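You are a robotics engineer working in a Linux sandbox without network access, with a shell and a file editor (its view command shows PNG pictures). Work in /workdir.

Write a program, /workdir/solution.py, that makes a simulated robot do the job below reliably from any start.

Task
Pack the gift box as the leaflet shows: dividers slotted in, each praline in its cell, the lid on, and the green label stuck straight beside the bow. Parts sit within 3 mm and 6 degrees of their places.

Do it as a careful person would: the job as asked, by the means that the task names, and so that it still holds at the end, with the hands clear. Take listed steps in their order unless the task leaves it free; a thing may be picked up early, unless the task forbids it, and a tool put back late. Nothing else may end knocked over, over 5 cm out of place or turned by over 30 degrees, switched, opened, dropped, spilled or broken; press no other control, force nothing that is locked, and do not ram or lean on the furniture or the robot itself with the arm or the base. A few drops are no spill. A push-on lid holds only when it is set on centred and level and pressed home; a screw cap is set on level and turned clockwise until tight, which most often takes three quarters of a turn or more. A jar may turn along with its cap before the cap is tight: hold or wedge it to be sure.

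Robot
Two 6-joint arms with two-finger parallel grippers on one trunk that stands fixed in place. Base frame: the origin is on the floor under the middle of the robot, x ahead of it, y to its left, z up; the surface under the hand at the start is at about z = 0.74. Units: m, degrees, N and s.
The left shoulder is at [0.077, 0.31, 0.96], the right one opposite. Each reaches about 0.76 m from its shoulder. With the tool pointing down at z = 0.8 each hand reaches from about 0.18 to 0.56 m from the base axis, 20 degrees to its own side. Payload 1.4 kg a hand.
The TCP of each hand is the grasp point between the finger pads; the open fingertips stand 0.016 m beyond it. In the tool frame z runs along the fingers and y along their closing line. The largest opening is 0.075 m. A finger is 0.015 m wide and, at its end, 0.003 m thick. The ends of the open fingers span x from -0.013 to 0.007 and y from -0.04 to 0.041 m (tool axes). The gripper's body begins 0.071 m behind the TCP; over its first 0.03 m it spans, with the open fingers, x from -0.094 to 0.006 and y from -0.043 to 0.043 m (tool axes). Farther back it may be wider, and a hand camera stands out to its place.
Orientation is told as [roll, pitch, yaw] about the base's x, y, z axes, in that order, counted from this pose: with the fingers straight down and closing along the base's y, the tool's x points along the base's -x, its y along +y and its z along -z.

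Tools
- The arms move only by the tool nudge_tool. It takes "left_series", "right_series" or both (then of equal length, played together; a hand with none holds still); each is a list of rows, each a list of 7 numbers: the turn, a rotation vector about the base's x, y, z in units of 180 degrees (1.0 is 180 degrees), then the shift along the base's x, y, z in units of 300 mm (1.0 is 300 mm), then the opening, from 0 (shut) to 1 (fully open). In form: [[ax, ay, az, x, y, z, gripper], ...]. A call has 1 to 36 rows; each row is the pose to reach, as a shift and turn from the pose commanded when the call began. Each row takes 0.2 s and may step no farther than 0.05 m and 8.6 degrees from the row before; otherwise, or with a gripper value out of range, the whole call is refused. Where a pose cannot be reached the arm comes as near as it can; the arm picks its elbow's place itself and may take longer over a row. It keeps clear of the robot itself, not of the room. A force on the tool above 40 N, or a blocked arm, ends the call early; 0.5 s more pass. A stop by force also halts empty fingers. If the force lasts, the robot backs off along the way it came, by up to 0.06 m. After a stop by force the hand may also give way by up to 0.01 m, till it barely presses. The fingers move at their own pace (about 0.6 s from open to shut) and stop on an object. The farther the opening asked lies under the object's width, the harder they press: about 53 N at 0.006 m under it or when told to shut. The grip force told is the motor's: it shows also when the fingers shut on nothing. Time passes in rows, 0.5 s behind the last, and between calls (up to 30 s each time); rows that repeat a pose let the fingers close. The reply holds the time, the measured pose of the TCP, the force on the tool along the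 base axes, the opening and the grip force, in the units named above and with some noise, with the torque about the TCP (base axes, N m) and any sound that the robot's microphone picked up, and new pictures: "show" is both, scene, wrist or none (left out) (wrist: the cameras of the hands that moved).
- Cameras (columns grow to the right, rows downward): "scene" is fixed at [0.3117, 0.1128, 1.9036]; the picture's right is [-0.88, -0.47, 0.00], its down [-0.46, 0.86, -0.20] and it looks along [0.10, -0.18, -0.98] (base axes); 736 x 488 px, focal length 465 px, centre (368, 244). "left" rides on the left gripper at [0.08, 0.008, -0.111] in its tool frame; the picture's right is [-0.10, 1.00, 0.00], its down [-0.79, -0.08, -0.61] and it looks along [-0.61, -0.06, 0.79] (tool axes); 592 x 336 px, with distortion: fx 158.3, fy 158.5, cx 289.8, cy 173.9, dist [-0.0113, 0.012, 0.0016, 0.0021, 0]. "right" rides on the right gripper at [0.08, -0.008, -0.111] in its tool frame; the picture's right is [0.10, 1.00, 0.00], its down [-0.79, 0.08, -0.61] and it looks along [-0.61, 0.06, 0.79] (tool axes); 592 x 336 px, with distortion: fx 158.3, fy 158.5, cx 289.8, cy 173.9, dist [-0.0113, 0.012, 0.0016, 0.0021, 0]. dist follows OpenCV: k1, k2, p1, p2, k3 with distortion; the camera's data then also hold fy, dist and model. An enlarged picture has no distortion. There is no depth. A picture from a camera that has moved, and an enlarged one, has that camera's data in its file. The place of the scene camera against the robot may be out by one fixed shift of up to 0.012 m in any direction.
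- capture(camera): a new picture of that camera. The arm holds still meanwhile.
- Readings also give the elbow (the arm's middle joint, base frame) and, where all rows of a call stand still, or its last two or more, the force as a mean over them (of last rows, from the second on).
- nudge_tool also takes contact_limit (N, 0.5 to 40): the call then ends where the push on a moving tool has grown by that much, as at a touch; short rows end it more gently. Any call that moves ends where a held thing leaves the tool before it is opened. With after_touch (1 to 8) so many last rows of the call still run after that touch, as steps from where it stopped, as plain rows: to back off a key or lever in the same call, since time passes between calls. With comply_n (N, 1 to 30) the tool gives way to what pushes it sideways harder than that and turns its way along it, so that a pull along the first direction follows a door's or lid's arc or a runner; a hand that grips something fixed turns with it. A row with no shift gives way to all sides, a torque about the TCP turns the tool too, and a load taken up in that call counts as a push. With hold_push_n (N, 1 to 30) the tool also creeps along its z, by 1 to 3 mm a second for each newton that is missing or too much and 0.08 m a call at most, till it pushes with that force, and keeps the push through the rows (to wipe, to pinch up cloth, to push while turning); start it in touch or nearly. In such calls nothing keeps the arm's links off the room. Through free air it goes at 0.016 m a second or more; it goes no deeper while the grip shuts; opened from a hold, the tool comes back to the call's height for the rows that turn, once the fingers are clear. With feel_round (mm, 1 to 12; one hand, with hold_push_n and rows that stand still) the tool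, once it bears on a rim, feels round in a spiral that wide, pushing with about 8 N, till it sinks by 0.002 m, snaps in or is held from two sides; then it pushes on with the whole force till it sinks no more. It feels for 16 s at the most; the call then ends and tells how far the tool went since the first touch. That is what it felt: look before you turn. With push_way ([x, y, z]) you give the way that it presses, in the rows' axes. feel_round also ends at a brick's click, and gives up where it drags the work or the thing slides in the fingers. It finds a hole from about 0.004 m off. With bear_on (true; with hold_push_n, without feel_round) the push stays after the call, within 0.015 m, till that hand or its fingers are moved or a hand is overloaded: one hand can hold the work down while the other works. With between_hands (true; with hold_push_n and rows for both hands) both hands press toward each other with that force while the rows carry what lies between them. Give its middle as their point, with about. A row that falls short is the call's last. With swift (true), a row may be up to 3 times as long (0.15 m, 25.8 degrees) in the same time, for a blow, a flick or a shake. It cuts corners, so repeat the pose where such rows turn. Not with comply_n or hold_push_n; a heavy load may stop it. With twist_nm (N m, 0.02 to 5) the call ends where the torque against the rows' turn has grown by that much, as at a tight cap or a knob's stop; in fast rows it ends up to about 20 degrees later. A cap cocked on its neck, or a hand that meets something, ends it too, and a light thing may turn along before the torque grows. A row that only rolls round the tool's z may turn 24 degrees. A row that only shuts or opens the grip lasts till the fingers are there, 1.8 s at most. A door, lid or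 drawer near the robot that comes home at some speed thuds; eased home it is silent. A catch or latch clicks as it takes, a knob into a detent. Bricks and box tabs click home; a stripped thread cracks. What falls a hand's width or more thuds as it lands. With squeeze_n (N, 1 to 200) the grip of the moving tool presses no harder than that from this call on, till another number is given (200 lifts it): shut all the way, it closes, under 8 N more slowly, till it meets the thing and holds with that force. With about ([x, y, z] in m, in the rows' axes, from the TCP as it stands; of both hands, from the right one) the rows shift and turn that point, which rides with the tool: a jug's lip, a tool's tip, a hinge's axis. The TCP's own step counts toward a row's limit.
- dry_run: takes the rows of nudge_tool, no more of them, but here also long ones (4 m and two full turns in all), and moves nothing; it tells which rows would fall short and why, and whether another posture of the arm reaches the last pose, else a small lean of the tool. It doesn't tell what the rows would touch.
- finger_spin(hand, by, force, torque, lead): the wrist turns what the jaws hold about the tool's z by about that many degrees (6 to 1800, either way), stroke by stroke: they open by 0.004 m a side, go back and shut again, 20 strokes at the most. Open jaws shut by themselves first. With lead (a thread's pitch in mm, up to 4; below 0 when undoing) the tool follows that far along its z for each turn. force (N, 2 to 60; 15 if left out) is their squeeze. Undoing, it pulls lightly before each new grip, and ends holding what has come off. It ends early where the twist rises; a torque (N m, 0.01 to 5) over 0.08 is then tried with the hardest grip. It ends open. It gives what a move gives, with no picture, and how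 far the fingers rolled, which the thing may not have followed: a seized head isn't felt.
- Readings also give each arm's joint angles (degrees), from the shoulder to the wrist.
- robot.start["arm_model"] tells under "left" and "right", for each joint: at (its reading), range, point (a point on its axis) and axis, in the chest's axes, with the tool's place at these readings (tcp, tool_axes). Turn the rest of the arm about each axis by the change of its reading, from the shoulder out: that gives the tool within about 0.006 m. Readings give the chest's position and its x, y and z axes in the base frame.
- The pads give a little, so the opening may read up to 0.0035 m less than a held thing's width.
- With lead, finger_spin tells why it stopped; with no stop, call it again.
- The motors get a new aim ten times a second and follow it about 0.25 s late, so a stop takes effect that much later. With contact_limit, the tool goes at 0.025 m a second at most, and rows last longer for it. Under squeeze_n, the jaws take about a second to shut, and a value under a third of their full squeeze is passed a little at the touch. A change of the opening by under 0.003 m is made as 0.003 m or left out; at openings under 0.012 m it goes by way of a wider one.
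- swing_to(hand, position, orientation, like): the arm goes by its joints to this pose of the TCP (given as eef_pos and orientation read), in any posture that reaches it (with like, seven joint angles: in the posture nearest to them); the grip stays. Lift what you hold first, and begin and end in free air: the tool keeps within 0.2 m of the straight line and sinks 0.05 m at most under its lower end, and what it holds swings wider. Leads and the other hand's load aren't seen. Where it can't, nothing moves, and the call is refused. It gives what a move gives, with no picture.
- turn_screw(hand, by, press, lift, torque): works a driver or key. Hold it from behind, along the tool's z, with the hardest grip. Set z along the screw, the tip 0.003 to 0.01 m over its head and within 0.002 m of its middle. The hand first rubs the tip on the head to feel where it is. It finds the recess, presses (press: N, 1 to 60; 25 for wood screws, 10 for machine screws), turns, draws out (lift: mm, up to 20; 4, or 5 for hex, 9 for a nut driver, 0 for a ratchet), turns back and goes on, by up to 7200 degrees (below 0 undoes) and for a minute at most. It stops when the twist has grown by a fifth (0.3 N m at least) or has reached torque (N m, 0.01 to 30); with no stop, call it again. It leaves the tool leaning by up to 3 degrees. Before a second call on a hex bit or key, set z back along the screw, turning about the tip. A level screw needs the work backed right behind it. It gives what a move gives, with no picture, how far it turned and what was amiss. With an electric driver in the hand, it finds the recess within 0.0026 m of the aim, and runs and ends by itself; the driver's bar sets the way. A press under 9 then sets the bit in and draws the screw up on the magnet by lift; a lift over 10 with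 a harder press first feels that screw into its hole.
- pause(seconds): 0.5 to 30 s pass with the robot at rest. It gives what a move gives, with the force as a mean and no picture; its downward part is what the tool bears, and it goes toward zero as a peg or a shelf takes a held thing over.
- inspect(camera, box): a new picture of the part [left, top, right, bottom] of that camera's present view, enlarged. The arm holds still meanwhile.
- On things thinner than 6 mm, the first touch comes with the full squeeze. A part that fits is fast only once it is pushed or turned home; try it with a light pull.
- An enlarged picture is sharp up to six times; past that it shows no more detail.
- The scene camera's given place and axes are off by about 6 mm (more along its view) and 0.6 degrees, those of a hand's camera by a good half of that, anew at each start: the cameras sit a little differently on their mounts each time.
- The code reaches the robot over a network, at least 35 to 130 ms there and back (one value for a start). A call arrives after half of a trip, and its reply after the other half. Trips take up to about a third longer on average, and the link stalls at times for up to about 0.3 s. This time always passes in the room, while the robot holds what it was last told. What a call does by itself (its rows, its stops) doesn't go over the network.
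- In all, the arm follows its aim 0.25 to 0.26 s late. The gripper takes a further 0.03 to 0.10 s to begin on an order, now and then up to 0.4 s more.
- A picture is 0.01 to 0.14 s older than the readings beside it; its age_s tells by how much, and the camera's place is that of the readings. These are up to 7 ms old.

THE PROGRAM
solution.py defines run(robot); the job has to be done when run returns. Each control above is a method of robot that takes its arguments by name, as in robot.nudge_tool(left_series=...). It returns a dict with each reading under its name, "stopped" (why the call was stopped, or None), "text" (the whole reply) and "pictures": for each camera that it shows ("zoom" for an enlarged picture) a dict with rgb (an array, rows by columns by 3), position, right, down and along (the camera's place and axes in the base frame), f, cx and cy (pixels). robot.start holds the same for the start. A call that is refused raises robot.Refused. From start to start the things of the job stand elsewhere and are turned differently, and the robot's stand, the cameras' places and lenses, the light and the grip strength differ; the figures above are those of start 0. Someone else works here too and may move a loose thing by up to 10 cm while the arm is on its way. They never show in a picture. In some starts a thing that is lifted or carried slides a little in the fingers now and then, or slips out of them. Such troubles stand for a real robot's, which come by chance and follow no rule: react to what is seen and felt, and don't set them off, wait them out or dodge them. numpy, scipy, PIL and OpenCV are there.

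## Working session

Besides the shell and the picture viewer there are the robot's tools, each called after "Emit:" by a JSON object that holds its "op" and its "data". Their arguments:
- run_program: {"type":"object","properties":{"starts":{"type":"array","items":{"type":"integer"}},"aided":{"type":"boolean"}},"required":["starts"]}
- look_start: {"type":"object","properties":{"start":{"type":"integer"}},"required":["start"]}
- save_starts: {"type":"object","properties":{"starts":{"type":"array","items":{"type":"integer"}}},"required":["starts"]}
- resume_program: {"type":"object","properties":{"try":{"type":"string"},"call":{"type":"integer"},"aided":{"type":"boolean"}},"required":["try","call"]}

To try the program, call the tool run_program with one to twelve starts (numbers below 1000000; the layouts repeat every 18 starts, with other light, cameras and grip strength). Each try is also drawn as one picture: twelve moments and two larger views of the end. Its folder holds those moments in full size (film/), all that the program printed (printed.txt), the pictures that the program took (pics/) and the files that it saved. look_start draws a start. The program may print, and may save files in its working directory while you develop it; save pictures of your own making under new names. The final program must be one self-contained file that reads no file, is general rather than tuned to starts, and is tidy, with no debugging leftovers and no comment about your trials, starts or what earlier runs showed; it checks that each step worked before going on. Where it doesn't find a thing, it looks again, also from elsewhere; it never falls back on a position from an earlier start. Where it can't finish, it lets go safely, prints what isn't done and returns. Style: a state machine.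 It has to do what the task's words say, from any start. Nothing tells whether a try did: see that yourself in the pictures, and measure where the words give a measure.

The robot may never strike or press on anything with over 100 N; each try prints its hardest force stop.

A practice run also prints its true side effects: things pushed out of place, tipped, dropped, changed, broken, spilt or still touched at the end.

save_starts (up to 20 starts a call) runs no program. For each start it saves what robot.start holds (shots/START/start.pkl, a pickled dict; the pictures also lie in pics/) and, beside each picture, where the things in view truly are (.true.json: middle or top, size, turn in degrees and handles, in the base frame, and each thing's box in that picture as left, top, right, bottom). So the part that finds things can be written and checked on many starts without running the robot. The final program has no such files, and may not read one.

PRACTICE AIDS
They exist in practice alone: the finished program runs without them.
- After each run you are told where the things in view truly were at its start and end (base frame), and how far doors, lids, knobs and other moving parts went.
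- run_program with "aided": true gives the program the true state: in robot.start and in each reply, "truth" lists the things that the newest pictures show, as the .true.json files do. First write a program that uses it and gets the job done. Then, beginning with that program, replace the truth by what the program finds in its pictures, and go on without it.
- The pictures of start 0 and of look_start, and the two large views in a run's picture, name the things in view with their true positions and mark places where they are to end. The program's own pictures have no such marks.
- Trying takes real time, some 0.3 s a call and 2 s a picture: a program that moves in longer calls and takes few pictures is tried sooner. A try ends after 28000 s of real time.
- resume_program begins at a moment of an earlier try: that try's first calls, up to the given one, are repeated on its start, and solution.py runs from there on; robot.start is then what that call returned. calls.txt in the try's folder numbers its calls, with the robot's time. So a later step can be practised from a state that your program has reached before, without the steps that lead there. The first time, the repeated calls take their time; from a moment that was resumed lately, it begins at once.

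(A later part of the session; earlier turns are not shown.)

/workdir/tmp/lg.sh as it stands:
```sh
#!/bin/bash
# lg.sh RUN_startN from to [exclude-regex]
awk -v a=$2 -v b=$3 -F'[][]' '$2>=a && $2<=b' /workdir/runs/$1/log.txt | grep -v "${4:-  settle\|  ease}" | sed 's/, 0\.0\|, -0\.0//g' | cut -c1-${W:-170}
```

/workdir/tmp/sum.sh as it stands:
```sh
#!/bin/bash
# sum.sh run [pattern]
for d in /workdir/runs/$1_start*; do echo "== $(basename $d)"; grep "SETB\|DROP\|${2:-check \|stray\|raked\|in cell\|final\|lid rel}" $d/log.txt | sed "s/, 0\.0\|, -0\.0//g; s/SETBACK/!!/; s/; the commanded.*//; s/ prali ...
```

Emit:
{"op": "run_program", "data": {"starts": [541,549,551,552,553,554,555,556,557,558,559,560], "aided": true}}

```text
start 541: the program ran to its end; ended at 1492 s after 723 calls; force stops 0; side effects: none; picture: runs/081_start541/film.png
truly, at the start (base frame, m): praline box middle [0.471, -0.16, 0.756], turned -101.0 degrees; long divider middle [0.596, -0.452, 0.752], turned -70.0 degrees; short divider middle [0.484, -0.386, 0.752], turned 20.0 degrees; short divider middle [0.501, -0.433, 0.752], turned 20.0 degrees; short divider middle [0.517, -0.48, 0.752], turned 20.0 degrees; short divider middle [0.534, -0.527, 0.752], turned 20.0 degrees; short divider middle [0.551, -0.574, 0.752], turned 20.0 degrees; dark dome praline middle [0.472, 0.08, 0.756], turned -135.0 degrees; dark dome praline middle [0.29, -0.074, 0.751], turned 72.0 degrees; white nut praline middle [0.61, 0.2, 0.754], turned -92.0 degrees; white nut praline middle [0.613, 0.155, 0.754], turned 115.0 degrees; square milk praline middle [0.326, 0.325, 0.75], turned -8.0 degrees; square milk praline middle [0.379, 0.106, 0.75], turned -80.0 degrees; pink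 fluted praline middle [0.549, 0.088, 0.756], turned -92.0 degrees; pink fluted praline middle [0.554, 0.017, 0.756], turned -124.0 degrees; green pistachio praline middle [0.606, 0.086, 0.755], turned -92.0 degrees
truly, at the end (base frame, m): praline box middle [0.355, -0.209, 0.756], turned 158.0 degrees; long divider middle [0.355, -0.209, 0.753], turned -21.0 degrees; short divider middle [0.428, -0.237, 0.753], turned 68.0 degrees; short divider middle [0.392, -0.223, 0.753], turned 68.0 degrees; short divider middle [0.356, -0.209, 0.753], turned 68.0 degrees; short divider middle [0.319, -0.194, 0.753], turned 69.0 degrees; short divider middle [0.283, -0.18, 0.752], turned 68.0 degrees; dark dome praline middle [0.272, -0.156, 0.755], turned -172.0 degrees; dark dome praline middle [0.439, -0.263, 0.756], turned 80.0 degrees; white nut praline middle [0.402, -0.248, 0.754], turned -113.0 degrees; white nut praline middle [0.308, -0.169, 0.753], turned 63.0 degrees; square milk praline middle [0.366, -0.234, 0.755], turned -21.0 degrees; square milk praline middle [0.344, -0.183, 0.755], turned 158.0 degrees; pink fluted praline middle [0.33, -0.219, 0.755], turned -152.0 degrees; pink fluted praline middle [0.381, -0.196, 0.756], turned -159.0 degrees; green pistachio praline middle [0.293, -0.205, 0.755], turned -141.0 degrees
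The gift box is packed.

start 549: the program ran to its end; ended at 1517 s after 740 calls; force stops 0; side effects: none; picture: runs/081_start549/film.png
truly, at the start (base frame, m): praline box middle [0.469, -0.128, 0.756], turned -88.0 degrees; long divider middle [0.526, -0.449, 0.752], turned -100.0 degrees; short divider middle [0.461, -0.337, 0.752], turned -10.0 degrees; short divider middle [0.452, -0.386, 0.752], turned -10.0 degrees; short divider middle [0.444, -0.435, 0.752], turned -10.0 degrees; short divider middle [0.435, -0.484, 0.752], turned -10.0 degrees; short divider middle [0.427, -0.534, 0.752], turned -10.0 degrees; dark dome praline middle [0.397, 0.143, 0.756], turned -69.0 degrees; dark dome praline middle [0.402, 0.064, 0.756], turned 79.0 degrees; white nut praline middle [0.629, 0.145, 0.749], turned 20.0 degrees; white nut praline middle [0.64, 0.223, 0.749], turned 146.0 degrees; square milk praline middle [0.441, 0.232, 0.755], turned 40.0 degrees; square milk praline middle [0.417, 0.186, 0.755], turned -86.0 degrees; pink fluted praline middle [0.477, 0.133, 0.756], turned -86.0 degrees; pink fluted praline middle [0.513, 0.057, 0.756], turned -3.0 degrees; green pistachio praline middle [0.706, 0.194, 0.75], turned 143.0 degrees
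truly, at the end (base frame, m): praline box middle [0.365, -0.152, 0.756], turned 148.0 degrees; long divider middle [0.366, -0.152, 0.753], turned 148.0 degrees; short divider middle [0.432, -0.194, 0.753], turned 58.0 degrees; short divider middle [0.399, -0.173, 0.753], turned 58.0 degrees; short divider middle [0.366, -0.152, 0.753], turned 58.0 degrees; short divider middle [0.333, -0.131, 0.753], turned 58.0 degrees; short divider middle [0.299, -0.111, 0.752], turned 58.0 degrees; dark dome praline middle [0.437, -0.22, 0.756], turned -88.0 degrees; dark dome praline middle [0.294, -0.085, 0.755], turned 77.0 degrees; white nut praline middle [0.405, -0.199, 0.754], turned -12.0 degrees; white nut praline middle [0.328, -0.104, 0.754], turned 113.0 degrees; square milk praline middle [0.359, -0.125, 0.755], turned -32.0 degrees; square milk praline middle [0.372, -0.18, 0.755], turned 148.0 degrees; pink fluted praline middle [0.338, -0.158, 0.755], turned -102.0 degrees; pink fluted praline middle [0.391, -0.146, 0.756], turned -18.0 degrees; green pistachio praline middle [0.425, -0.167, 0.755], turned 87.0 degrees
The gift box is packed.

start 551: the program ran to its end; ended at 1465 s after 689 calls; force stops 0; side effects: none; picture: runs/081_start551/film.png
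truly, at the start (base frame, m): praline box middle [0.399, -0.184, 0.756], turned -180.0 degrees; long divider middle [0.509, -0.476, 0.752], turned -80.0 degrees; short divider middle [0.411, -0.391, 0.752], turned 10.0 degrees; short divider middle [0.419, -0.44, 0.752], turned 10.0 degrees; short divider middle [0.427, -0.49, 0.752], turned 10.0 degrees; short divider middle [0.436, -0.539, 0.752], turned 10.0 degrees; short divider middle [0.444, -0.588, 0.752], turned 10.0 degrees; dark dome praline middle [0.396, 0.129, 0.751], turned -46.0 degrees; dark dome praline middle [0.41, -0.063, 0.751], turned 126.0 degrees; white nut praline middle [0.661, 0.192, 0.754], turned -108.0 degrees; white nut praline middle [0.644, 0.138, 0.754], turned -108.0 degrees; square milk praline middle [0.324, 0.164, 0.75], turned -145.0 degrees; square milk praline middle [0.383, 0.226, 0.75], turned -33.0 degrees; pink fluted praline middle [0.572, 0.101, 0.756], turned -108.0 degrees; pink fluted praline middle [0.555, 0.037, 0.756], turned -25.0 degrees; green pistachio praline middle [0.627, 0.083, 0.755], turned -108.0 degrees
truly, at the end (base frame, m): praline box middle [0.365, -0.164, 0.756], turned 147.0 degrees; long divider middle [0.365, -0.164, 0.753], turned -33.0 degrees; short divider middle [0.432, -0.206, 0.753], turned 57.0 degrees; short divider middle [0.398, -0.185, 0.753], turned 57.0 degrees; short divider middle [0.365, -0.164, 0.753], turned 57.0 degrees; short divider middle [0.332, -0.142, 0.753], turned 57.0 degrees; short divider middle [0.3, -0.121, 0.752], turned 57.0 degrees; dark dome praline middle [0.436, -0.231, 0.756], turned -62.0 degrees; dark dome praline middle [0.295, -0.095, 0.755], turned 152.0 degrees; white nut praline middle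 [0.404, -0.211, 0.754], turned -142.0 degrees; white nut praline middle [0.326, -0.116, 0.754], turned -140.0 degrees; square milk praline middle [0.371, -0.191, 0.755], turned 148.0 degrees; square milk praline middle [0.36, -0.138, 0.755], turned -32.0 degrees; pink fluted praline middle [0.338, -0.171, 0.755], turned -125.0 degrees; pink fluted praline middle [0.392, -0.157, 0.756], turned -42.0 degrees; green pistachio praline middle [0.305, -0.149, 0.755], turned -152.0 degrees
The gift box is packed.

start 552: the program ran to its end; ended at 1493 s after 734 calls; force stops 0; side effects: none; picture: runs/081_start552/film.png
truly, at the start (base frame, m): praline box middle [0.402, -0.098, 0.756], turned 82.0 degrees; long divider middle [0.476, -0.4, 0.752], turned -72.0 degrees; short divider middle [0.366, -0.331, 0.752], turned 18.0 degrees; short divider middle [0.382, -0.378, 0.752], turned 18.0 degrees; short divider middle [0.397, -0.426, 0.752], turned 18.0 degrees; short divider middle [0.413, -0.474, 0.752], turned 18.0 degrees; short divider middle [0.428, -0.521, 0.752], turned 18.0 degrees; dark dome praline middle [0.396, 0.12, 0.756], turned 143.0 degrees; dark dome praline middle [0.378, 0.061, 0.754], turned -57.0 degrees; white nut praline middle [0.725, 0.238, 0.749], turned 97.0 degrees; white nut praline middle [0.511, 0.269, 0.752], turned 97.0 degrees; square milk praline middle [0.334, 0.29, 0.754], turned -67.0 degrees; square milk praline middle [0.351, 0.201, 0.755], turned 48.0 degrees; pink fluted praline middle [0.441, 0.164, 0.756], turned -78.0 degrees; pink fluted praline middle [0.435, 0.073, 0.754], turned -98.0 degrees; green pistachio praline middle [0.522, 0.178, 0.755], turned -154.0 degrees
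truly, at the end (base frame, m): praline box middle [0.357, -0.138, 0.756], turned -19.0 degrees; long divider middle [0.357, -0.138, 0.753], turned -19.0 degrees; short divider middle [0.431, -0.164, 0.753], turned 71.0 degrees; short divider middle [0.395, -0.151, 0.753], turned 71.0 degrees; short divider middle [0.358, -0.138, 0.753], turned 71.0 degrees; short divider middle [0.32, -0.125, 0.753], turned 71.0 degrees; short divider middle [0.283, -0.113, 0.752], turned 71.0 degrees; dark dome praline middle [0.443, -0.189, 0.756], turned 112.0 degrees; dark dome praline middle [0.271, -0.09, 0.755], turned 1.0 degrees; white nut praline middle [0.309, -0.101, 0.753], turned 15.0 degrees; white nut praline middle [0.407, -0.174, 0.754], turned 47.0 degrees; square milk praline middle [0.344, -0.113, 0.755], turned -19.0 degrees; square milk praline middle [0.369, -0.163, 0.755], turned -19.0 degrees; pink fluted praline middle [0.331, -0.151, 0.755], turned -115.0 degrees; pink fluted praline middle [0.381, -0.126, 0.756], turned -70.0 degrees; green pistachio praline middle [0.296, -0.138, 0.755], turned 161.0 degrees
The gift box is packed.

start 553: the program ran to its end; ended at 1593 s after 781 calls; force stops 0; side effects: none; picture: runs/081_start553/film.png
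truly, at the start (base frame, m): praline box middle [0.435, -0.001, 0.756], turned -26.0 degrees; long divider middle [0.616, -0.327, 0.752], turned -94.0 degrees; short divider middle [0.539, -0.222, 0.752], turned -4.0 degrees; short divider middle [0.536, -0.272, 0.752], turned -4.0 degrees; short divider middle [0.533, -0.321, 0.752], turned -4.0 degrees; short divider middle [0.53, -0.371, 0.752], turned -4.0 degrees; short divider middle [0.527, -0.421, 0.752], turned -4.0 degrees; dark dome praline middle [0.421, 0.243, 0.751], turned 61.0 degrees; dark dome praline middle [0.393, 0.15, 0.751], turned 163.0 degrees; white nut praline middle [0.685, 0.385, 0.749], turned 125.0 degrees; white nut praline middle [0.668, 0.291, 0.749], turned 8.0 degrees; square milk praline middle [0.354, 0.475, 0.75], turned -49.0 degrees; square milk praline middle [0.488, 0.308, 0.755], turned -90.0 degrees; pink fluted praline middle [0.545, 0.251, 0.756], turned -90.0 degrees; pink fluted praline middle [0.545, 0.194, 0.756], turned -90.0 degrees; green pistachio praline middle [0.602, 0.252, 0.755], turned -90.0 degrees
truly, at the end (base frame, m): praline box middle [0.339, -0.15, 0.756], turned -10.0 degrees; long divider middle [0.339, -0.15, 0.753], turned 170.0 degrees; short divider middle [0.416, -0.164, 0.753], turned 80.0 degrees; short divider middle [0.378, -0.157, 0.753], turned 80.0 degrees; short divider middle [0.339, -0.15, 0.753], turned 80.0 degrees; short divider middle [0.301, -0.144, 0.752], turned 80.0 degrees; short divider middle [0.262, -0.138, 0.752], turned 80.0 degrees; dark dome praline middle [0.432, -0.185, 0.756], turned 52.0 degrees; dark dome praline middle [0.247, -0.115, 0.755], turned 168.0 degrees; white nut praline middle [0.286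, -0.121, 0.753], turned 100.0 degrees; white nut praline middle [0.393, -0.18, 0.754], turned -17.0 degrees; square milk praline middle [0.355, -0.174, 0.755], turned 171.0 degrees; square milk praline middle [0.323, -0.127, 0.755], turned 171.0 degrees; pink fluted praline middle [0.361, -0.134, 0.756], turned -56.0 degrees; pink fluted praline middle [0.316, -0.166, 0.755], turned -100.0 degrees; green pistachio praline middle [0.278, -0.159, 0.755], turned -130.0 degrees
The gift box is packed.

start 554: the program ran to its end; ended at 1594 s after 774 calls; force stops 0; side effects: none; picture: runs/081_start554/film.png
truly, at the start (base frame, m): praline box middle [0.378, -0.089, 0.756], turned 118.0 degrees; long divider middle [0.607, -0.366, 0.752], turned -89.0 degrees; short divider middle [0.522, -0.267, 0.752], turned 1.0 degrees; short divider middle [0.523, -0.317, 0.752], turned 1.0 degrees; short divider middle [0.524, -0.367, 0.752], turned 1.0 degrees; short divider middle [0.524, -0.417, 0.752], turned 1.0 degrees; short divider middle [0.525, -0.467, 0.752], turned 1.0 degrees; dark dome praline middle [0.452, 0.206, 0.754], turned -141.0 degrees; dark dome praline middle [0.38, 0.086, 0.751], turned 20.0 degrees; white nut praline middle [0.602, 0.315, 0.754], turned -90.0 degrees; white nut praline middle [0.694, 0.299, 0.749], turned 42.0 degrees; square milk praline middle [0.313, 0.351, 0.75], turned -155.0 degrees; square milk praline middle [0.372, 0.167, 0.75], turned -166.0 degrees; pink fluted praline middle [0.545, 0.201, 0.756], turned -90.0 degrees; pink fluted praline middle [0.496, 0.156, 0.756], turned -23.0 degrees; green pistachio praline middle [0.688, 0.218, 0.75], turned -50.0 degrees
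truly, at the end (base frame, m): praline box middle [0.35, -0.127, 0.756], turned 158.0 degrees; long divider middle [0.35, -0.127, 0.753], turned 158.0 degrees; short divider middle [0.423, -0.156, 0.753], turned 68.0 degrees; short divider middle [0.386, -0.142, 0.753], turned 68.0 degrees; short divider middle [0.35, -0.128, 0.753], turned 68.0 degrees; short divider middle [0.314, -0.113, 0.753], turned 68.0 degrees; short divider middle [0.277, -0.098, 0.752], turned 68.0 degrees; dark dome praline middle [0.267, -0.073, 0.755], turned 175.0 degrees; dark dome praline middle [0.432, -0.181, 0.756], turned 27.0 degrees; white nut praline middle [0.398, -0.166, 0.754], turned 142.0 degrees; white nut praline middle [0.304, -0.086, 0.753], turned 36.0 degrees; square milk praline middle [0.361, -0.153, 0.755], turned 158.0 degrees; square milk praline middle [0.338, -0.101, 0.755], turned 158.0 degrees; pink fluted praline middle [0.374, -0.116, 0.756], turned -144.0 degrees; pink fluted praline middle [0.325, -0.14, 0.755], turned -32.0 degrees; green pistachio praline middle [0.411, -0.132, 0.755], turned -22.0 degrees
The gift box is packed.

start 555: the program ran to its end; ended at 1584 s after 770 calls; force stops 0; side effects: none; picture: runs/081_start555/film.png
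truly, at the start (base frame, m): praline box middle [0.331, -0.112, 0.755], turned 100.0 degrees; long divider middle [0.587, -0.415, 0.752], turned -82.0 degrees; short divider middle [0.49, -0.328, 0.752], turned 8.0 degrees; short divider middle [0.497, -0.377, 0.752], turned 8.0 degrees; short divider middle [0.505, -0.427, 0.752], turned 8.0 degrees; short divider middle [0.512, -0.476, 0.752], turned 8.0 degrees; short divider middle [0.519, -0.526, 0.752], turned 8.0 degrees; dark dome praline middle [0.489, 0.139, 0.756], turned 20.0 degrees; dark dome praline middle [0.489, 0.065, 0.755], turned 77.0 degrees; white nut praline middle [0.676, 0.187, 0.749], turned -27.0 degrees; white nut praline middle [0.595, 0.183, 0.754], turned 159.0 degrees; square milk praline middle [0.469, 0.287, 0.755], turned 67.0 degrees; square milk praline middle [0.467, 0.196, 0.755], turned -33.0 degrees; pink fluted praline middle [0.545, 0.152, 0.756], turned -90.0 degrees; pink fluted praline middle [0.547, 0.057, 0.753], turned -83.0 degrees; green pistachio praline middle [0.675, 0.087, 0.75], turned 143.0 degrees
truly, at the end (base frame, m): praline box middle [0.358, -0.148, 0.756], turned -33.0 degrees; long divider middle [0.358, -0.148, 0.753], turned 147.0 degrees; short divider middle [0.424, -0.19, 0.753], turned 57.0 degrees; short divider middle [0.392, -0.169, 0.753], turned 57.0 degrees; short divider middle [0.359, -0.148, 0.753], turned 57.0 degrees; short divider middle [0.325, -0.127, 0.753], turned 57.0 degrees; short divider middle [0.293, -0.106, 0.752], turned 58.0 degrees; dark dome praline middle [0.429, -0.215, 0.756], turned 4.0 degrees; dark dome praline middle [0.287, -0.081, 0.755], turned 122.0 degrees; white nut praline middle [0.32, -0.101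, 0.754], turned -60.0 degrees; white nut praline middle [0.397, -0.195, 0.754], turned 127.0 degrees; square milk praline middle [0.365, -0.173, 0.755], turned -32.0 degrees; square milk praline middle [0.353, -0.122, 0.755], turned -32.0 degrees; pink fluted praline middle [0.331, -0.155, 0.755], turned -125.0 degrees; pink fluted praline middle [0.386, -0.141, 0.756], turned -70.0 degrees; green pistachio praline middle [0.418, -0.162, 0.755], turned 89.0 degrees
The gift box is packed.

start 556: the program ran to its end; ended at 1751 s after 876 calls; force stops 0; side effects: none; picture: runs/081_start556/film.png
truly, at the start (base frame, m): praline box middle [0.408, -0.129, 0.756], turned 69.0 degrees; long divider middle [0.616, -0.45, 0.752], turned -103.0 degrees; short divider middle [0.557, -0.334, 0.752], turned -13.0 degrees; short divider middle [0.546, -0.383, 0.752], turned -13.0 degrees; short divider middle [0.535, -0.432, 0.752], turned -13.0 degrees; short divider middle [0.524, -0.48, 0.752], turned -13.0 degrees; short divider middle [0.513, -0.529, 0.752], turned -13.0 degrees; dark dome praline middle [0.317, 0.089, 0.751], turned -177.0 degrees; dark dome praline middle [0.409, 0.109, 0.751], turned 171.0 degrees; white nut praline middle [0.634, 0.258, 0.752], turned 169.0 degrees; white nut praline middle [0.602, 0.208, 0.754], turned -90.0 degrees; square milk praline middle [0.474, 0.34, 0.75], turned -159.0 degrees; square milk praline middle [0.483, 0.228, 0.755], turned 82.0 degrees; pink fluted praline middle [0.545, 0.152, 0.756], turned -90.0 degrees; pink fluted praline middle [0.553, 0.067, 0.755], turned -29.0 degrees; green pistachio praline middle [0.602, 0.152, 0.755], turned -90.0 degrees
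truly, at the end (base frame, m): praline box middle [0.366, -0.16, 0.756], turned -30.0 degrees; long divider middle [0.367, -0.16, 0.753], turned 150.0 degrees; short divider middle [0.435, -0.199, 0.753], turned 60.0 degrees; short divider middle [0.4, -0.179, 0.753], turned 60.0 degrees; short divider middle [0.367, -0.16, 0.753], turned 60.0 degrees; short divider middle [0.333, -0.14, 0.753], turned 60.0 degrees; short divider middle [0.299, -0.12, 0.752], turned 60.0 degrees; dark dome praline middle [0.44, -0.224, 0.756], turned 177.0 degrees; dark dome praline middle [0.293, -0.095, 0.755], turned 157.0 degrees; white nut praline middle [0.326, -0.114, 0.754], turned 140.0 degrees; white nut praline middle [0.407, -0.205, 0.754], turned -149.0 degrees; square milk praline middle [0.373, -0.187, 0.755], turned 150.0 degrees; square milk praline middle [0.359, -0.132, 0.755], turned -30.0 degrees; pink fluted praline middle [0.338, -0.167, 0.755], turned -120.0 degrees; pink fluted praline middle [0.394, -0.154, 0.756], turned 1.0 degrees; green pistachio praline middle [0.306, -0.147, 0.755], turned -150.0 degrees
The gift box is packed.

start 557: the program ran to its end; ended at 1573 s after 774 calls; force stops 0; side effects: none; picture: runs/081_start557/film.png
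truly, at the start (base frame, m): praline box middle [0.411, -0.224, 0.756], turned 152.0 degrees; long divider middle [0.529, -0.532, 0.752], turned -107.0 degrees; short divider middle [0.48, -0.411, 0.752], turned -17.0 degrees; short divider middle [0.465, -0.459, 0.752], turned -17.0 degrees; short divider middle [0.45, -0.507, 0.752], turned -17.0 degrees; short divider middle [0.435, -0.555, 0.752], turned -17.0 degrees; short divider middle [0.42, -0.602, 0.752], turned -17.0 degrees; dark dome praline middle [0.466, 0.017, 0.755], turned -38.0 degrees; dark dome praline middle [0.418, -0.038, 0.751], turned -14.0 degrees; white nut praline middle [0.618, 0.151, 0.754], turned -94.0 degrees; white nut praline middle [0.619, 0.106, 0.754], turned 177.0 degrees; square milk praline middle [0.445, 0.292, 0.75], turned -12.0 degrees; square milk praline middle [0.372, 0.13, 0.75], turned 76.0 degrees; pink fluted praline middle [0.554, 0.041, 0.756], turned -94.0 degrees; pink fluted praline middle [0.527, -0.027, 0.756], turned -74.0 degrees; green pistachio praline middle [0.611, 0.037, 0.755], turned -94.0 degrees
truly, at the end (base frame, m): praline box middle [0.367, -0.164, 0.756], turned 148.0 degrees; long divider middle [0.367, -0.164, 0.753], turned 148.0 degrees; short divider middle [0.434, -0.206, 0.753], turned 58.0 degrees; short divider middle [0.4, -0.185, 0.753], turned 58.0 degrees; short divider middle [0.367, -0.164, 0.753], turned 58.0 degrees; short divider middle [0.334, -0.144, 0.753], turned 58.0 degrees; short divider middle [0.301, -0.122, 0.752], turned 58.0 degrees; dark dome praline middle [0.295, -0.097, 0.755], turned -69.0 degrees; dark dome praline middle [0.438, -0.232, 0.756], turned -3.0 degrees; white nut praline middle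 [0.405, -0.211, 0.754], turned -95.0 degrees; white nut praline middle [0.327, -0.116, 0.754], turned 145.0 degrees; square milk praline middle [0.361, -0.138, 0.755], turned -32.0 degrees; square milk praline middle [0.374, -0.191, 0.755], turned -31.0 degrees; pink fluted praline middle [0.394, -0.157, 0.756], turned -110.0 degrees; pink fluted praline middle [0.34, -0.171, 0.755], turned -45.0 degrees; green pistachio praline middle [0.307, -0.15, 0.755], turned -152.0 degrees
The gift box is packed.

start 558: the program ran to its end; ended at 1683 s after 817 calls; force stops 0; side effects: none; picture: runs/081_start558/film.png
truly, at the start (base frame, m): praline box middle [0.352, -0.109, 0.756], turned -53.0 degrees; long divider middle [0.544, -0.491, 0.752], turned -93.0 degrees; short divider middle [0.467, -0.386, 0.752], turned -3.0 degrees; short divider middle [0.464, -0.436, 0.752], turned -3.0 degrees; short divider middle [0.461, -0.486, 0.752], turned -3.0 degrees; short divider middle [0.458, -0.536, 0.752], turned -3.0 degrees; short divider middle [0.455, -0.586, 0.752], turned -3.0 degrees; dark dome praline middle [0.376, 0.103, 0.751], turned 37.0 degrees; dark dome praline middle [0.525, 0.045, 0.756], turned -93.0 degrees; white nut praline middle [0.628, 0.233, 0.754], turned 90.0 degrees; white nut praline middle [0.66, 0.162, 0.754], turned 39.0 degrees; square milk praline middle [0.435, 0.242, 0.75], turned 81.0 degrees; square milk praline middle [0.324, 0.145, 0.75], turned -130.0 degrees; pink fluted praline middle [0.582, 0.065, 0.756], turned 94.0 degrees; pink fluted praline middle [0.529, -0.089, 0.752], turned -64.0 degrees; green pistachio praline middle [0.642, 0.096, 0.755], turned -93.0 degrees
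truly, at the end (base frame, m): praline box middle [0.364, -0.161, 0.756], turned -31.0 degrees; long divider middle [0.365, -0.161, 0.753], turned 149.0 degrees; short divider middle [0.432, -0.2, 0.753], turned 59.0 degrees; short divider middle [0.398, -0.181, 0.753], turned 59.0 degrees; short divider middle [0.364, -0.161, 0.753], turned 59.0 degrees; short divider middle [0.33, -0.14, 0.753], turned 59.0 degrees; short divider middle [0.297, -0.121, 0.752], turned 59.0 degrees; dark dome praline middle [0.437, -0.227, 0.756], turned 14.0 degrees; dark dome praline middle [0.29, -0.094, 0.755], turned -109.0 degrees; white nut praline middle [0.405, -0.207, 0.754], turned 58.0 degrees; white nut praline middle [0.326, -0.115, 0.754], turned 9.0 degrees; square milk praline middle [0.357, -0.134, 0.755], turned -31.0 degrees; square milk praline middle [0.371, -0.188, 0.755], turned 149.0 degrees; pink fluted praline middle [0.392, -0.154, 0.756], turned 80.0 degrees; pink fluted praline middle [0.336, -0.167, 0.755], turned -34.0 degrees; green pistachio praline middle [0.305, -0.147, 0.755], turned -151.0 degrees
The gift box is packed.

start 559: the program ran to its end; ended at 1555 s after 771 calls; force stops 0; side effects: none; picture: runs/081_start559/film.png
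truly, at the start (base frame, m): praline box middle [0.471, -0.16, 0.756], turned -101.0 degrees; long divider middle [0.596, -0.452, 0.752], turned -70.0 degrees; short divider middle [0.484, -0.386, 0.752], turned 20.0 degrees; short divider middle [0.501, -0.433, 0.752], turned 20.0 degrees; short divider middle [0.517, -0.48, 0.752], turned 20.0 degrees; short divider middle [0.534, -0.527, 0.752], turned 20.0 degrees; short divider middle [0.551, -0.574, 0.752], turned 20.0 degrees; dark dome praline middle [0.472, 0.08, 0.756], turned -135.0 degrees; dark dome praline middle [0.29, -0.074, 0.751], turned 72.0 degrees; white nut praline middle [0.61, 0.2, 0.754], turned -92.0 degrees; white nut praline middle [0.613, 0.155, 0.754], turned 115.0 degrees; square milk praline middle [0.326, 0.325, 0.75], turned -8.0 degrees; square milk praline middle [0.379, 0.106, 0.75], turned -80.0 degrees; pink fluted praline middle [0.549, 0.088, 0.756], turned -92.0 degrees; pink fluted praline middle [0.554, 0.017, 0.756], turned -124.0 degrees; green pistachio praline middle [0.606, 0.086, 0.755], turned -92.0 degrees
truly, at the end (base frame, m): praline box middle [0.349, -0.206, 0.756], turned 159.0 degrees; long divider middle [0.349, -0.206, 0.753], turned -21.0 degrees; short divider middle [0.422, -0.234, 0.753], turned 69.0 degrees; short divider middle [0.386, -0.22, 0.753], turned 69.0 degrees; short divider middle [0.349, -0.206, 0.753], turned 69.0 degrees; short divider middle [0.312, -0.192, 0.753], turned 69.0 degrees; short divider middle [0.276, -0.178, 0.752], turned 69.0 degrees; dark dome praline middle [0.265, -0.153, 0.755], turned -140.0 degrees; dark dome praline middle [0.432, -0.258, 0.756], turned 97.0 degrees; white nut praline middle [0.396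, -0.245, 0.754], turned -83.0 degrees; white nut praline middle [0.301, -0.166, 0.753], turned 96.0 degrees; square milk praline middle [0.36, -0.232, 0.755], turned -21.0 degrees; square milk praline middle [0.338, -0.181, 0.755], turned 159.0 degrees; pink fluted praline middle [0.324, -0.216, 0.755], turned -97.0 degrees; pink fluted praline middle [0.374, -0.195, 0.756], turned -131.0 degrees; green pistachio praline middle [0.287, -0.204, 0.755], turned -141.0 degrees
The gift box is packed.

start 560: the program ran to its end; ended at 1539 s after 746 calls; force stops 0; side effects: none; picture: runs/081_start560/film.png
truly, at the start (base frame, m): praline box middle [0.491, -0.157, 0.756], turned -99.0 degrees; long divider middle [0.539, -0.466, 0.752], turned -107.0 degrees; short divider middle [0.489, -0.346, 0.752], turned -17.0 degrees; short divider middle [0.474, -0.394, 0.752], turned -17.0 degrees; short divider middle [0.46, -0.441, 0.752], turned -17.0 degrees; short divider middle [0.445, -0.489, 0.752], turned -17.0 degrees; short divider middle [0.43, -0.537, 0.752], turned -17.0 degrees; dark dome praline middle [0.434, 0.109, 0.751], turned 94.0 degrees; dark dome praline middle [0.526, 0.072, 0.756], turned 143.0 degrees; white nut praline middle [0.721, 0.277, 0.749], turned 19.0 degrees; white nut praline middle [0.768, 0.198, 0.749], turned 100.0 degrees; square milk praline middle [0.635, 0.284, 0.75], turned 56.0 degrees; square milk praline middle [0.549, 0.162, 0.755], turned -99.0 degrees; pink fluted praline middle [0.577, 0.103, 0.756], turned -123.0 degrees; pink fluted praline middle [0.595, 0.044, 0.756], turned -90.0 degrees; green pistachio praline middle [0.652, 0.102, 0.755], turned -90.0 degrees
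truly, at the end (base frame, m): praline box middle [0.365, -0.158, 0.756], turned 149.0 degrees; long divider middle [0.365, -0.157, 0.753], turned 149.0 degrees; short divider middle [0.433, -0.197, 0.753], turned 59.0 degrees; short divider middle [0.399, -0.177, 0.753], turned 59.0 degrees; short divider middle [0.366, -0.157, 0.753], turned 59.0 degrees; short divider middle [0.331, -0.137, 0.752], turned 59.0 degrees; short divider middle [0.298, -0.117, 0.752], turned 59.0 degrees; dark dome praline middle [0.439, -0.223, 0.756], turned 43.0 degrees; dark dome praline middle [0.291, -0.091, 0.755], turned 98.0 degrees; white nut praline middle [0.406, -0.204, 0.754], turned -11.0 degrees; white nut praline middle [0.325, -0.11, 0.753], turned 69.0 degrees; square milk praline middle [0.359, -0.132, 0.755], turned -31.0 degrees; square milk praline middle [0.373, -0.184, 0.755], turned 150.0 degrees; pink fluted praline middle [0.34, -0.165, 0.755], turned 176.0 degrees; pink fluted praline middle [0.392, -0.15, 0.756], turned -136.0 degrees; green pistachio praline middle [0.305, -0.145, 0.755], turned -91.0 degrees
The gift box is packed.
```

```bash
cd /workdir; tmp/sum.sh 081 "final\|wedged\|SHIFTED\|room" | cut -c1-170; python tmp/end.py 081 | cut -c1-220; cp solution.py keep/dev_081.py
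```

```text
== 081_start541
[324] !! the pink fluted is not where it was
[720] final 0.98 [0.7, -0.9, -0.6, -0.2, 0.1, 0.9]
== 081_start549
[360] !! the white nut is not where it was
[369] !! the white nut is not where it was
[737] final 0.97 [0.7, -0.2, -0.2, 0.5]
== 081_start551
[686] final 0.98 [1.2, -0.9, 0.4, -0.2, -0.2, 0.9]
== 081_start552
[234] !! the square milk is not where it was
[731] final 0.98 [0.7, -0.7, 0.1, -0.2, -0.2, 1.0]
== 081_start553
[268] !! the square milk is not where it was
[778] final 0.98 [-1.0, -0.7, -0.7, -0.1, 0.1, 1.3]
== 081_start554
[518] !! the dark dome is not where it was
[771] final 0.99 [0.6, -0.8, 0.1, -0.3, -0.2, 0.8]
== 081_start555
[50] !! the fingers missed the box
[767] final 0.99 [-1.0, 0.5, 0.8, -0.3, -0.1, 1.3]
== 081_start556
[276] !! stopped in row 4 (right hand): the held thing left the tool
[312] !! stopped in row 4 (right hand): the held thing left the tool
[331] !! stopped in row 5 (right hand): the held thing left the tool
[339] !! the dark dome does not stay in the middle of its cell
[358] !! stopped in row 5 (right hand): the held thing left the tool
[366] !! the dark dome does not stay in the middle of its cell
[873] final 0.99 [-0.5, -0.2, -0.1, 0.5]
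== 081_start557
[303] !! stopped in row 4 (right hand): the held thing left the tool
[771] final 0.98 [0.3, -0.2, -0.2, -0.2, -0.1, 0.5]
== 081_start558
[370] !! stopped in row 4 (right hand): the held thing left the tool
[378] !! the dark dome does not stay in the middle of its cell
[407] !! the white nut is not where it was
[814] final 0.99 [0.5, -0.6, 0.5, -0.2, -0.1, 0.5]
== 081_start559
[55] !! the looks at the box do not agree
[768] final 0.98 [0.7, -1.4, -0.3, -0.2, 0.8]
== 081_start560
[228] !! the square milk is not where it was
[248] !! the dark dome is not where it was
[743] final 0.99 [-0.5, 0.2, 0.1, -0.2, -0.2, 1.0]
541 pralines 9 cells 9 worst 1.8 z 0.753 0.756 tilt 0 square 1 div 0.6 z 0.753
549 pralines 9 cells 9 worst 1.7 z 0.754 0.756 tilt 0 square 0 div 0.6 z 0.753
551 pralines 9 cells 9 worst 2.2 z 0.754 0.756 tilt 2 square 1 div 1.3 z 0.753
552 pralines 9 cells 9 worst 2.1 z 0.753 0.756 tilt 0 square 0 div 0.9 z 0.753
553 pralines 9 cells 9 worst 1.6 z 0.753 0.756 tilt 0 square 1 div 1.2 z 0.753
554 pralines 9 cells 9 worst 2.0 z 0.753 0.756 tilt 0 square 0 div 0.8 z 0.753
555 pralines 9 cells 9 worst 2.4 z 0.754 0.756 tilt 0 square 1 div 0.8 z 0.753
556 pralines 9 cells 9 worst 2.1 z 0.754 0.756 tilt 0 square 0 div 0.8 z 0.753
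557 pralines 9 cells 9 worst 1.6 z 0.754 0.756 tilt 1 square 1 div 0.9 z 0.753
558 pralines 9 cells 9 worst 2.1 z 0.754 0.756 tilt 0 square 0 div 1.2 z 0.753
559 pralines 9 cells 9 worst 2.8 z 0.754 0.756 tilt 0 square 0 div 0.6 z 0.753
560 pralines 9 cells 9 worst 1.9 z 0.754 0.756 tilt 0 square 1 div 0.9 z 0.753
```

```bash
cd /workdir; cat tmp/end.py; W=200 tmp/lg.sh 081_start556 258 385 "measure box\|STATE choose\|opened" | head -90; grep "check " runs/081_start559/log.txt | cut -c1-140
```

```text
import sys, glob, pickle, re, numpy as np
def report(name, t):
    box = [x for x in t if x['name'] == 'praline box'][0]; divs = [x for x in t if 'divider' in x['name']]
    c = np.mean([x['centre'][:2] for x in divs + [box]], 0); sh = np.array([x['centre'][:2] for x in divs if 'short' in x['name']])
    ps = [x for x in t if x['name'].endswith('praline')]
    u = np.linalg.svd(sh - sh.mean(0))[2][0]; a0 = np.degrees(np.arctan2(u[1], u[0])); a1 = np.mean([(x['yaw'] + 90 * ('short' in x['name']) - a0 + 90) % 180 - 90 for x in divs + [box]])
    a = np.radians(a0 + a1); u = np.array([np.cos(a), np.sin(a)]); u *= np.sign(u[0]); v = np.array([-u[1], u[0]])
    order = ['dark', 'white', 'square', 'pink', 'green', 'red']; errs = []; cells = set()
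    for x in ps:
        k = order.index(x['name'].split()[0]); p = np.array(x['centre'][:2]) - c; p = np.array([p @ u, p @ v])
        s = -np.sign(p[1]); errs.append(1e3 * np.linalg.norm(p - s * np.array([(2.5 - k) * .039, -.0195]))); cells.add((k, s))
    sq = [abs((x['yaw'] - np.degrees(a) + 90) % 180 - 90) for x in ps if 'square' in x['name']]
    de = max(1e3 * np.linalg.norm(p - c - u * .039 * round((p - c) @ u / .039)) for p in sh)
    print(name, 'pralines %d cells %d worst %.1f' % (len(ps), len(cells), max(errs)), 'z', min(x['centre'][2] for x in ps), max(x['centre'][2] for x in ps), 'tilt', max(x.get('tilt', 0) for x in t), 'square %.0f' % max(sq), 'div %.1f z' % de, max(x['centre'][2] for x in divs))
if __name__ == '__main__':
    for d in sorted(glob.glob('/workdir/runs/%s_*' % sys.argv[1])):
        f = open(d + '/truth.pkl', 'rb'); best = None
        while True:
            try: t = pickle.load(f)[1]
            except EOFError: break
            if sum('divider' in x['name'] for x in t) == 6 and any(x['name'] == 'praline box' for x in t) and any('lid' in x['name'] or 'praline' in x['name'][5:] for x in t) and sum(x['name'].endswith('praline') for x in t) >= 8: best = t
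        report(d[-3:], best)
[258]   settle [-0.67 -0.81 -3.15] [-0.14  0.29 -0.1 ]
[259]   settle [-0.92 -0.51 -0.37] [-0.06  0.24 -0.11]
[260]   settle [-0.42 -1.08 -0.48] [ 0.04  0.19 -0.11]
[261]   settle [-0.52 -0.4  -0.48] [ 0.03  0.19 -0.21]
[261] release [-0.3, -0.4, 4.0, -0.3, -149.8] ('TRUE', [1.1, -0.7], 1, -27)
[263] STATE check_praline 542.0 589
[266] look at dark dome 1.00 t0 [1.0, -2.1, 1.0, -0.7, -0.3]
[266] check dark dome [0.9, -2.0, 1.0] ('TRUE', [0.9, -1.3], 0, -27)
[266] STATE centre_praline 549.4 594
[269]   settle [ 0.53  0.5  -1.11] [ 0.21 -0.04  0.09]
[270]   settle [ 0.62  0.25 -3.38] [ 0.03  0.05 -0.2 ]
[271]   settle [-0.08 -0.14 -3.35] [ 0.03  0.27 -0.15]
[272]   settle [-0.07 -0.24 -3.15] [ 0.04  0.27 -0.15]
[273]   settle [-0.27 -0.16 -2.96] [-0.23  0.2   0.11]
[275] pinch 0.0205
[275] in cell [-0.1, -0.8, 3.5, -0.2, -0.1]
[275]   settle [ 0.05 -2.48  0.48] [-0.19  0.07  0.08]
[276] STOPPED stopped in row 4 (right hand): the held thing left the tool; the commanded pose is now the measured one
[276] TEXT stopped in row 4 (right hand): the held thing left the tool; the commanded pose is now the measured one
[276] SETBACK stopped in row 4 (right hand): the held thing left the tool; the commanded pose is now the measured one
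[276] STATE recover 570.2 620
[281] STATE check_praline 576.8 626
[284] look at dark dome 0.96 t0 [0.8, -4.7, 1.0, -0.6, -0.3]
[284] check dark dome [0.8, -4.5, 1.0] ('TRUE', [1.1, -4.6], 0, 29)
[284] STATE centre_praline 584.3 633
[287]   settle [ 0.43  0.11 -1.32] [ 0.1  -0.    0.07]
[288]   settle [ 0.31  0.36 -3.9 ] [ 0.    0.04 -0.23]
[289]   settle [ 0.32 -0.04 -3.6 ] [0.01 0.04 0.07]
[290]   settle [ 0.02 -0.04 -3.39] [0.01 0.04 0.07]
[291]   settle [-0.08  0.26 -3.39] [0.01 0.04 0.07]
[293] pinch 0.0224
[293] in cell [-0.1, -0.5, 3.0, -0.1]
[293]   settle [-1.28 -4.67  0.48] [-0.03 -0.04  0.05]
[294]   settle [-1.67 -2.83  0.28] [-0.28 -0.03 -0.17]
[295]   settle [-0.07 -0.76  0.22] [-0.07 -0.48 -0.26]
[296]   settle [-0.07 -0.27  0.32] [-0.02 -0.39  0.07]
[298] STATE check_praline 610.6 664
[301] look at dark dome 1.00 t0 [1.8, -3.3, 1.0, -0.7, -0.2]
[301] check dark dome [1.7, -3.2, 1.0] ('TRUE', [1.8, -2.6], 0, 28)
[301] STATE centre_praline 618.2 670
[304]   settle [0.93 1.27 3.38] [ 0.23 -0.61  0.04]
[305]   settle [ 3.54  1.23 -3.32] [ 0.24 -0.61  0.04]
[306]   settle [ 3.14  1.42 -3.21] [ 0.23 -0.61  0.04]
[307]   settle [ 3.14  0.44 -3.01] [ 0.24 -0.61 -0.06]
[308]   settle [ 2.84  0.53 -2.92] [ 0.14 -0.78 -0.02]
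[310] pinch 0.0182
[310] in cell [2.3, 1.4, 3.5, 0.6, -0.7]
[310]   settle [ 1.48 -4.66  0.46] [ 0.18 -0.91 -0.04]
[311]   settle [ 0.59 -3.07  0.17] [-0.67 -0.99  0.34]
[312] STOPPED stopped in row 4 (right hand): the held thing left the tool; the commanded pose is now the measured one
[312] TEXT stopped in row 4 (right hand): the held thing left the tool; the commanded pose is now the measured one
[312] SETBACK stopped in row 4 (right hand): the held thing left the tool; the commanded pose is now the measured one
[312] STATE recover 640.0 698
[317] STATE check_praline 646.8 705
[320] look at dark dome 0.80 t0 [3.4, -4.4, -0.6, -0.5, -0.2]
[320] check dark dome [3.4, -4.3, -0.6] ('TRUE', [3.9, -4.5], 0, 28)
[320] STATE centre_praline 654.2 712
[323]   settle [ 0.6  -0.45 -0.35] [-0.1  -0.1   0.05]
[324]   settle [ 1.47  0.6  -3.65] [ 0.13 -0.1   0.18]
[325]   settle [ 1.27  0.7  -3.35] [ 0.12 -0.1   0.08]
[326]   settle [ 1.27  0.31 -3.35] [ 0.12 -0.1  -0.02]
[327]   settle [ 1.17 -0.09 -3.24] [ 0.12 -0.1  -0.02]
[329] pinch 0.0205
[329] in cell [0.9, 0.9, 3.5, 0.2, -0.2]
[329]   settle [-0.   -5.13  0.47] [ 0.03 -0.27  0.02]
[330]   settle [-0.73 -2.55 -1.92] [-0.71 -0.34 -0.17]
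[331] STOPPED stopped in row 5 (right hand): the held thing left the tool; the commanded pose is now the measured one
[331] TEXT stopped in row 5 (right hand): the held thing left the tool; the commanded pose is now the measured one
[331] SETBACK stopped in row 5 (right hand): the held thing left the tool; the commanded pose is now the measured one
[331] STATE recover 676.8 740
[336] STATE check_praline 683.6 746
[339] look at dark dome 0.89 t0 [2.1, -5.0, -0.5, -0.3]
[339] check dark dome [2.0, -4.9] ('TRUE', [2.7, -4.6], 0, 28)
[339] STATE centre_praline 691.0 751
[339] SETBACK the dark dome praline does not stay in the middle of its cell
[339] STATE recover 691.0 751
[343] STATE check_praline 696.9 755
[346] look at dark dome 0.91 t0 [2.2, -5.0, 0.2, -0.6, -0.5]
[346] check dark dome [2.1, -4.9, 0.2] ('TRUE', [2.8, -4.3], 0, 28)
[346] STATE centre_praline 699.1 757
[349]   settle [ 1.31  0.07 -0.25] [ 0.05 -0.06 -0.16]
[350]   settle [ 0.18 -0.18 -3.41] [ 0.05 -0.06 -0.16]
[351]   settle [ 0.18 -0.47 -3.2 ] [ 0.06 -0.05  0.04]
[352]   settle [-0.22 -0.56 -3.19] [0.11 0.03 0.06]
[353]   settle [-0.42 -0.67 -3.09] [ 0.01  0.08 -0.03]
[355] pinch 0.0205
[355] in cell [-0.4, -0.4, 3.6, 0.1, -0.1]
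[355]   settle [-1.27 -5.06  0.48] [0.01 0.08 0.07]
[356]   settle [-1.41 -3.06 -1.73] [-0.55 -0.08 -0.23]
[357]   settle [-1.41 -2.67 -1.83] [-0.59 -0.16 -0.05]
[280] check square milk [-0.8, 0.8, 1.1, 0.0, 0.0, 0.1] ('TRUE', [-0.0, 1.7], 0, 0)
[308] check dark dome [0.8, -0.5, 1.2, 0.0, 0.0, 0.0] ('TRUE', [0.6, 0.1], 0, -3)
[339] check red dome [-0.5, -0.3, 2.3, 0.0, 0.0, 0.0] 
[369] check pink fluted [0.0, -1.2, 0.3, 0.0, 0.0, 0.0] ('TRUE', [0.1, -1.0], 0, -16)
[404] check white nut [-0.1, 0.1, -1.4, 0.0, 0.0, 0.0] ('TRUE', [-0.2, 0.2], 0, -3)
[440] check green pistachio [0.5, 0.5, -1.0, 0.0, 0.0, -0.2] ('TRUE', [-0.1, 0.5], 0, 0)
[475] check square milk [-1.3, 0.5, -0.6, 0.0, 0.0, -0.3] ('TRUE', [-1.2, 0.3], 0, -1)
[507] check dark dome [-0.6, 0.1, 0.2, 0.0, 0.0, -0.0] ('TRUE', [-1.3, -0.2], 0, 1)
[543] check red dome [1.4, -0.7, 1.3, 0.0, 0.0, 0.0] 
[574] check pink fluted [-1.3, 1.2, 0.1, 0.0, 0.0, 0.0] ('TRUE', [-1.0, 1.1], 0, 10)
[606] check white nut [1.2, 0.5, -3.1, 0.0, 0.0, -0.0] ('TRUE', [0.1, 0.2], 0, -4)
[645] check green pistachio [0.6, -2.0, -0.4, 0.0, 0.0, 0.1] 
[658] check green pistachio [-0.8, -1.6, -1.7, 0.0, 0.0, -0.2] 
```

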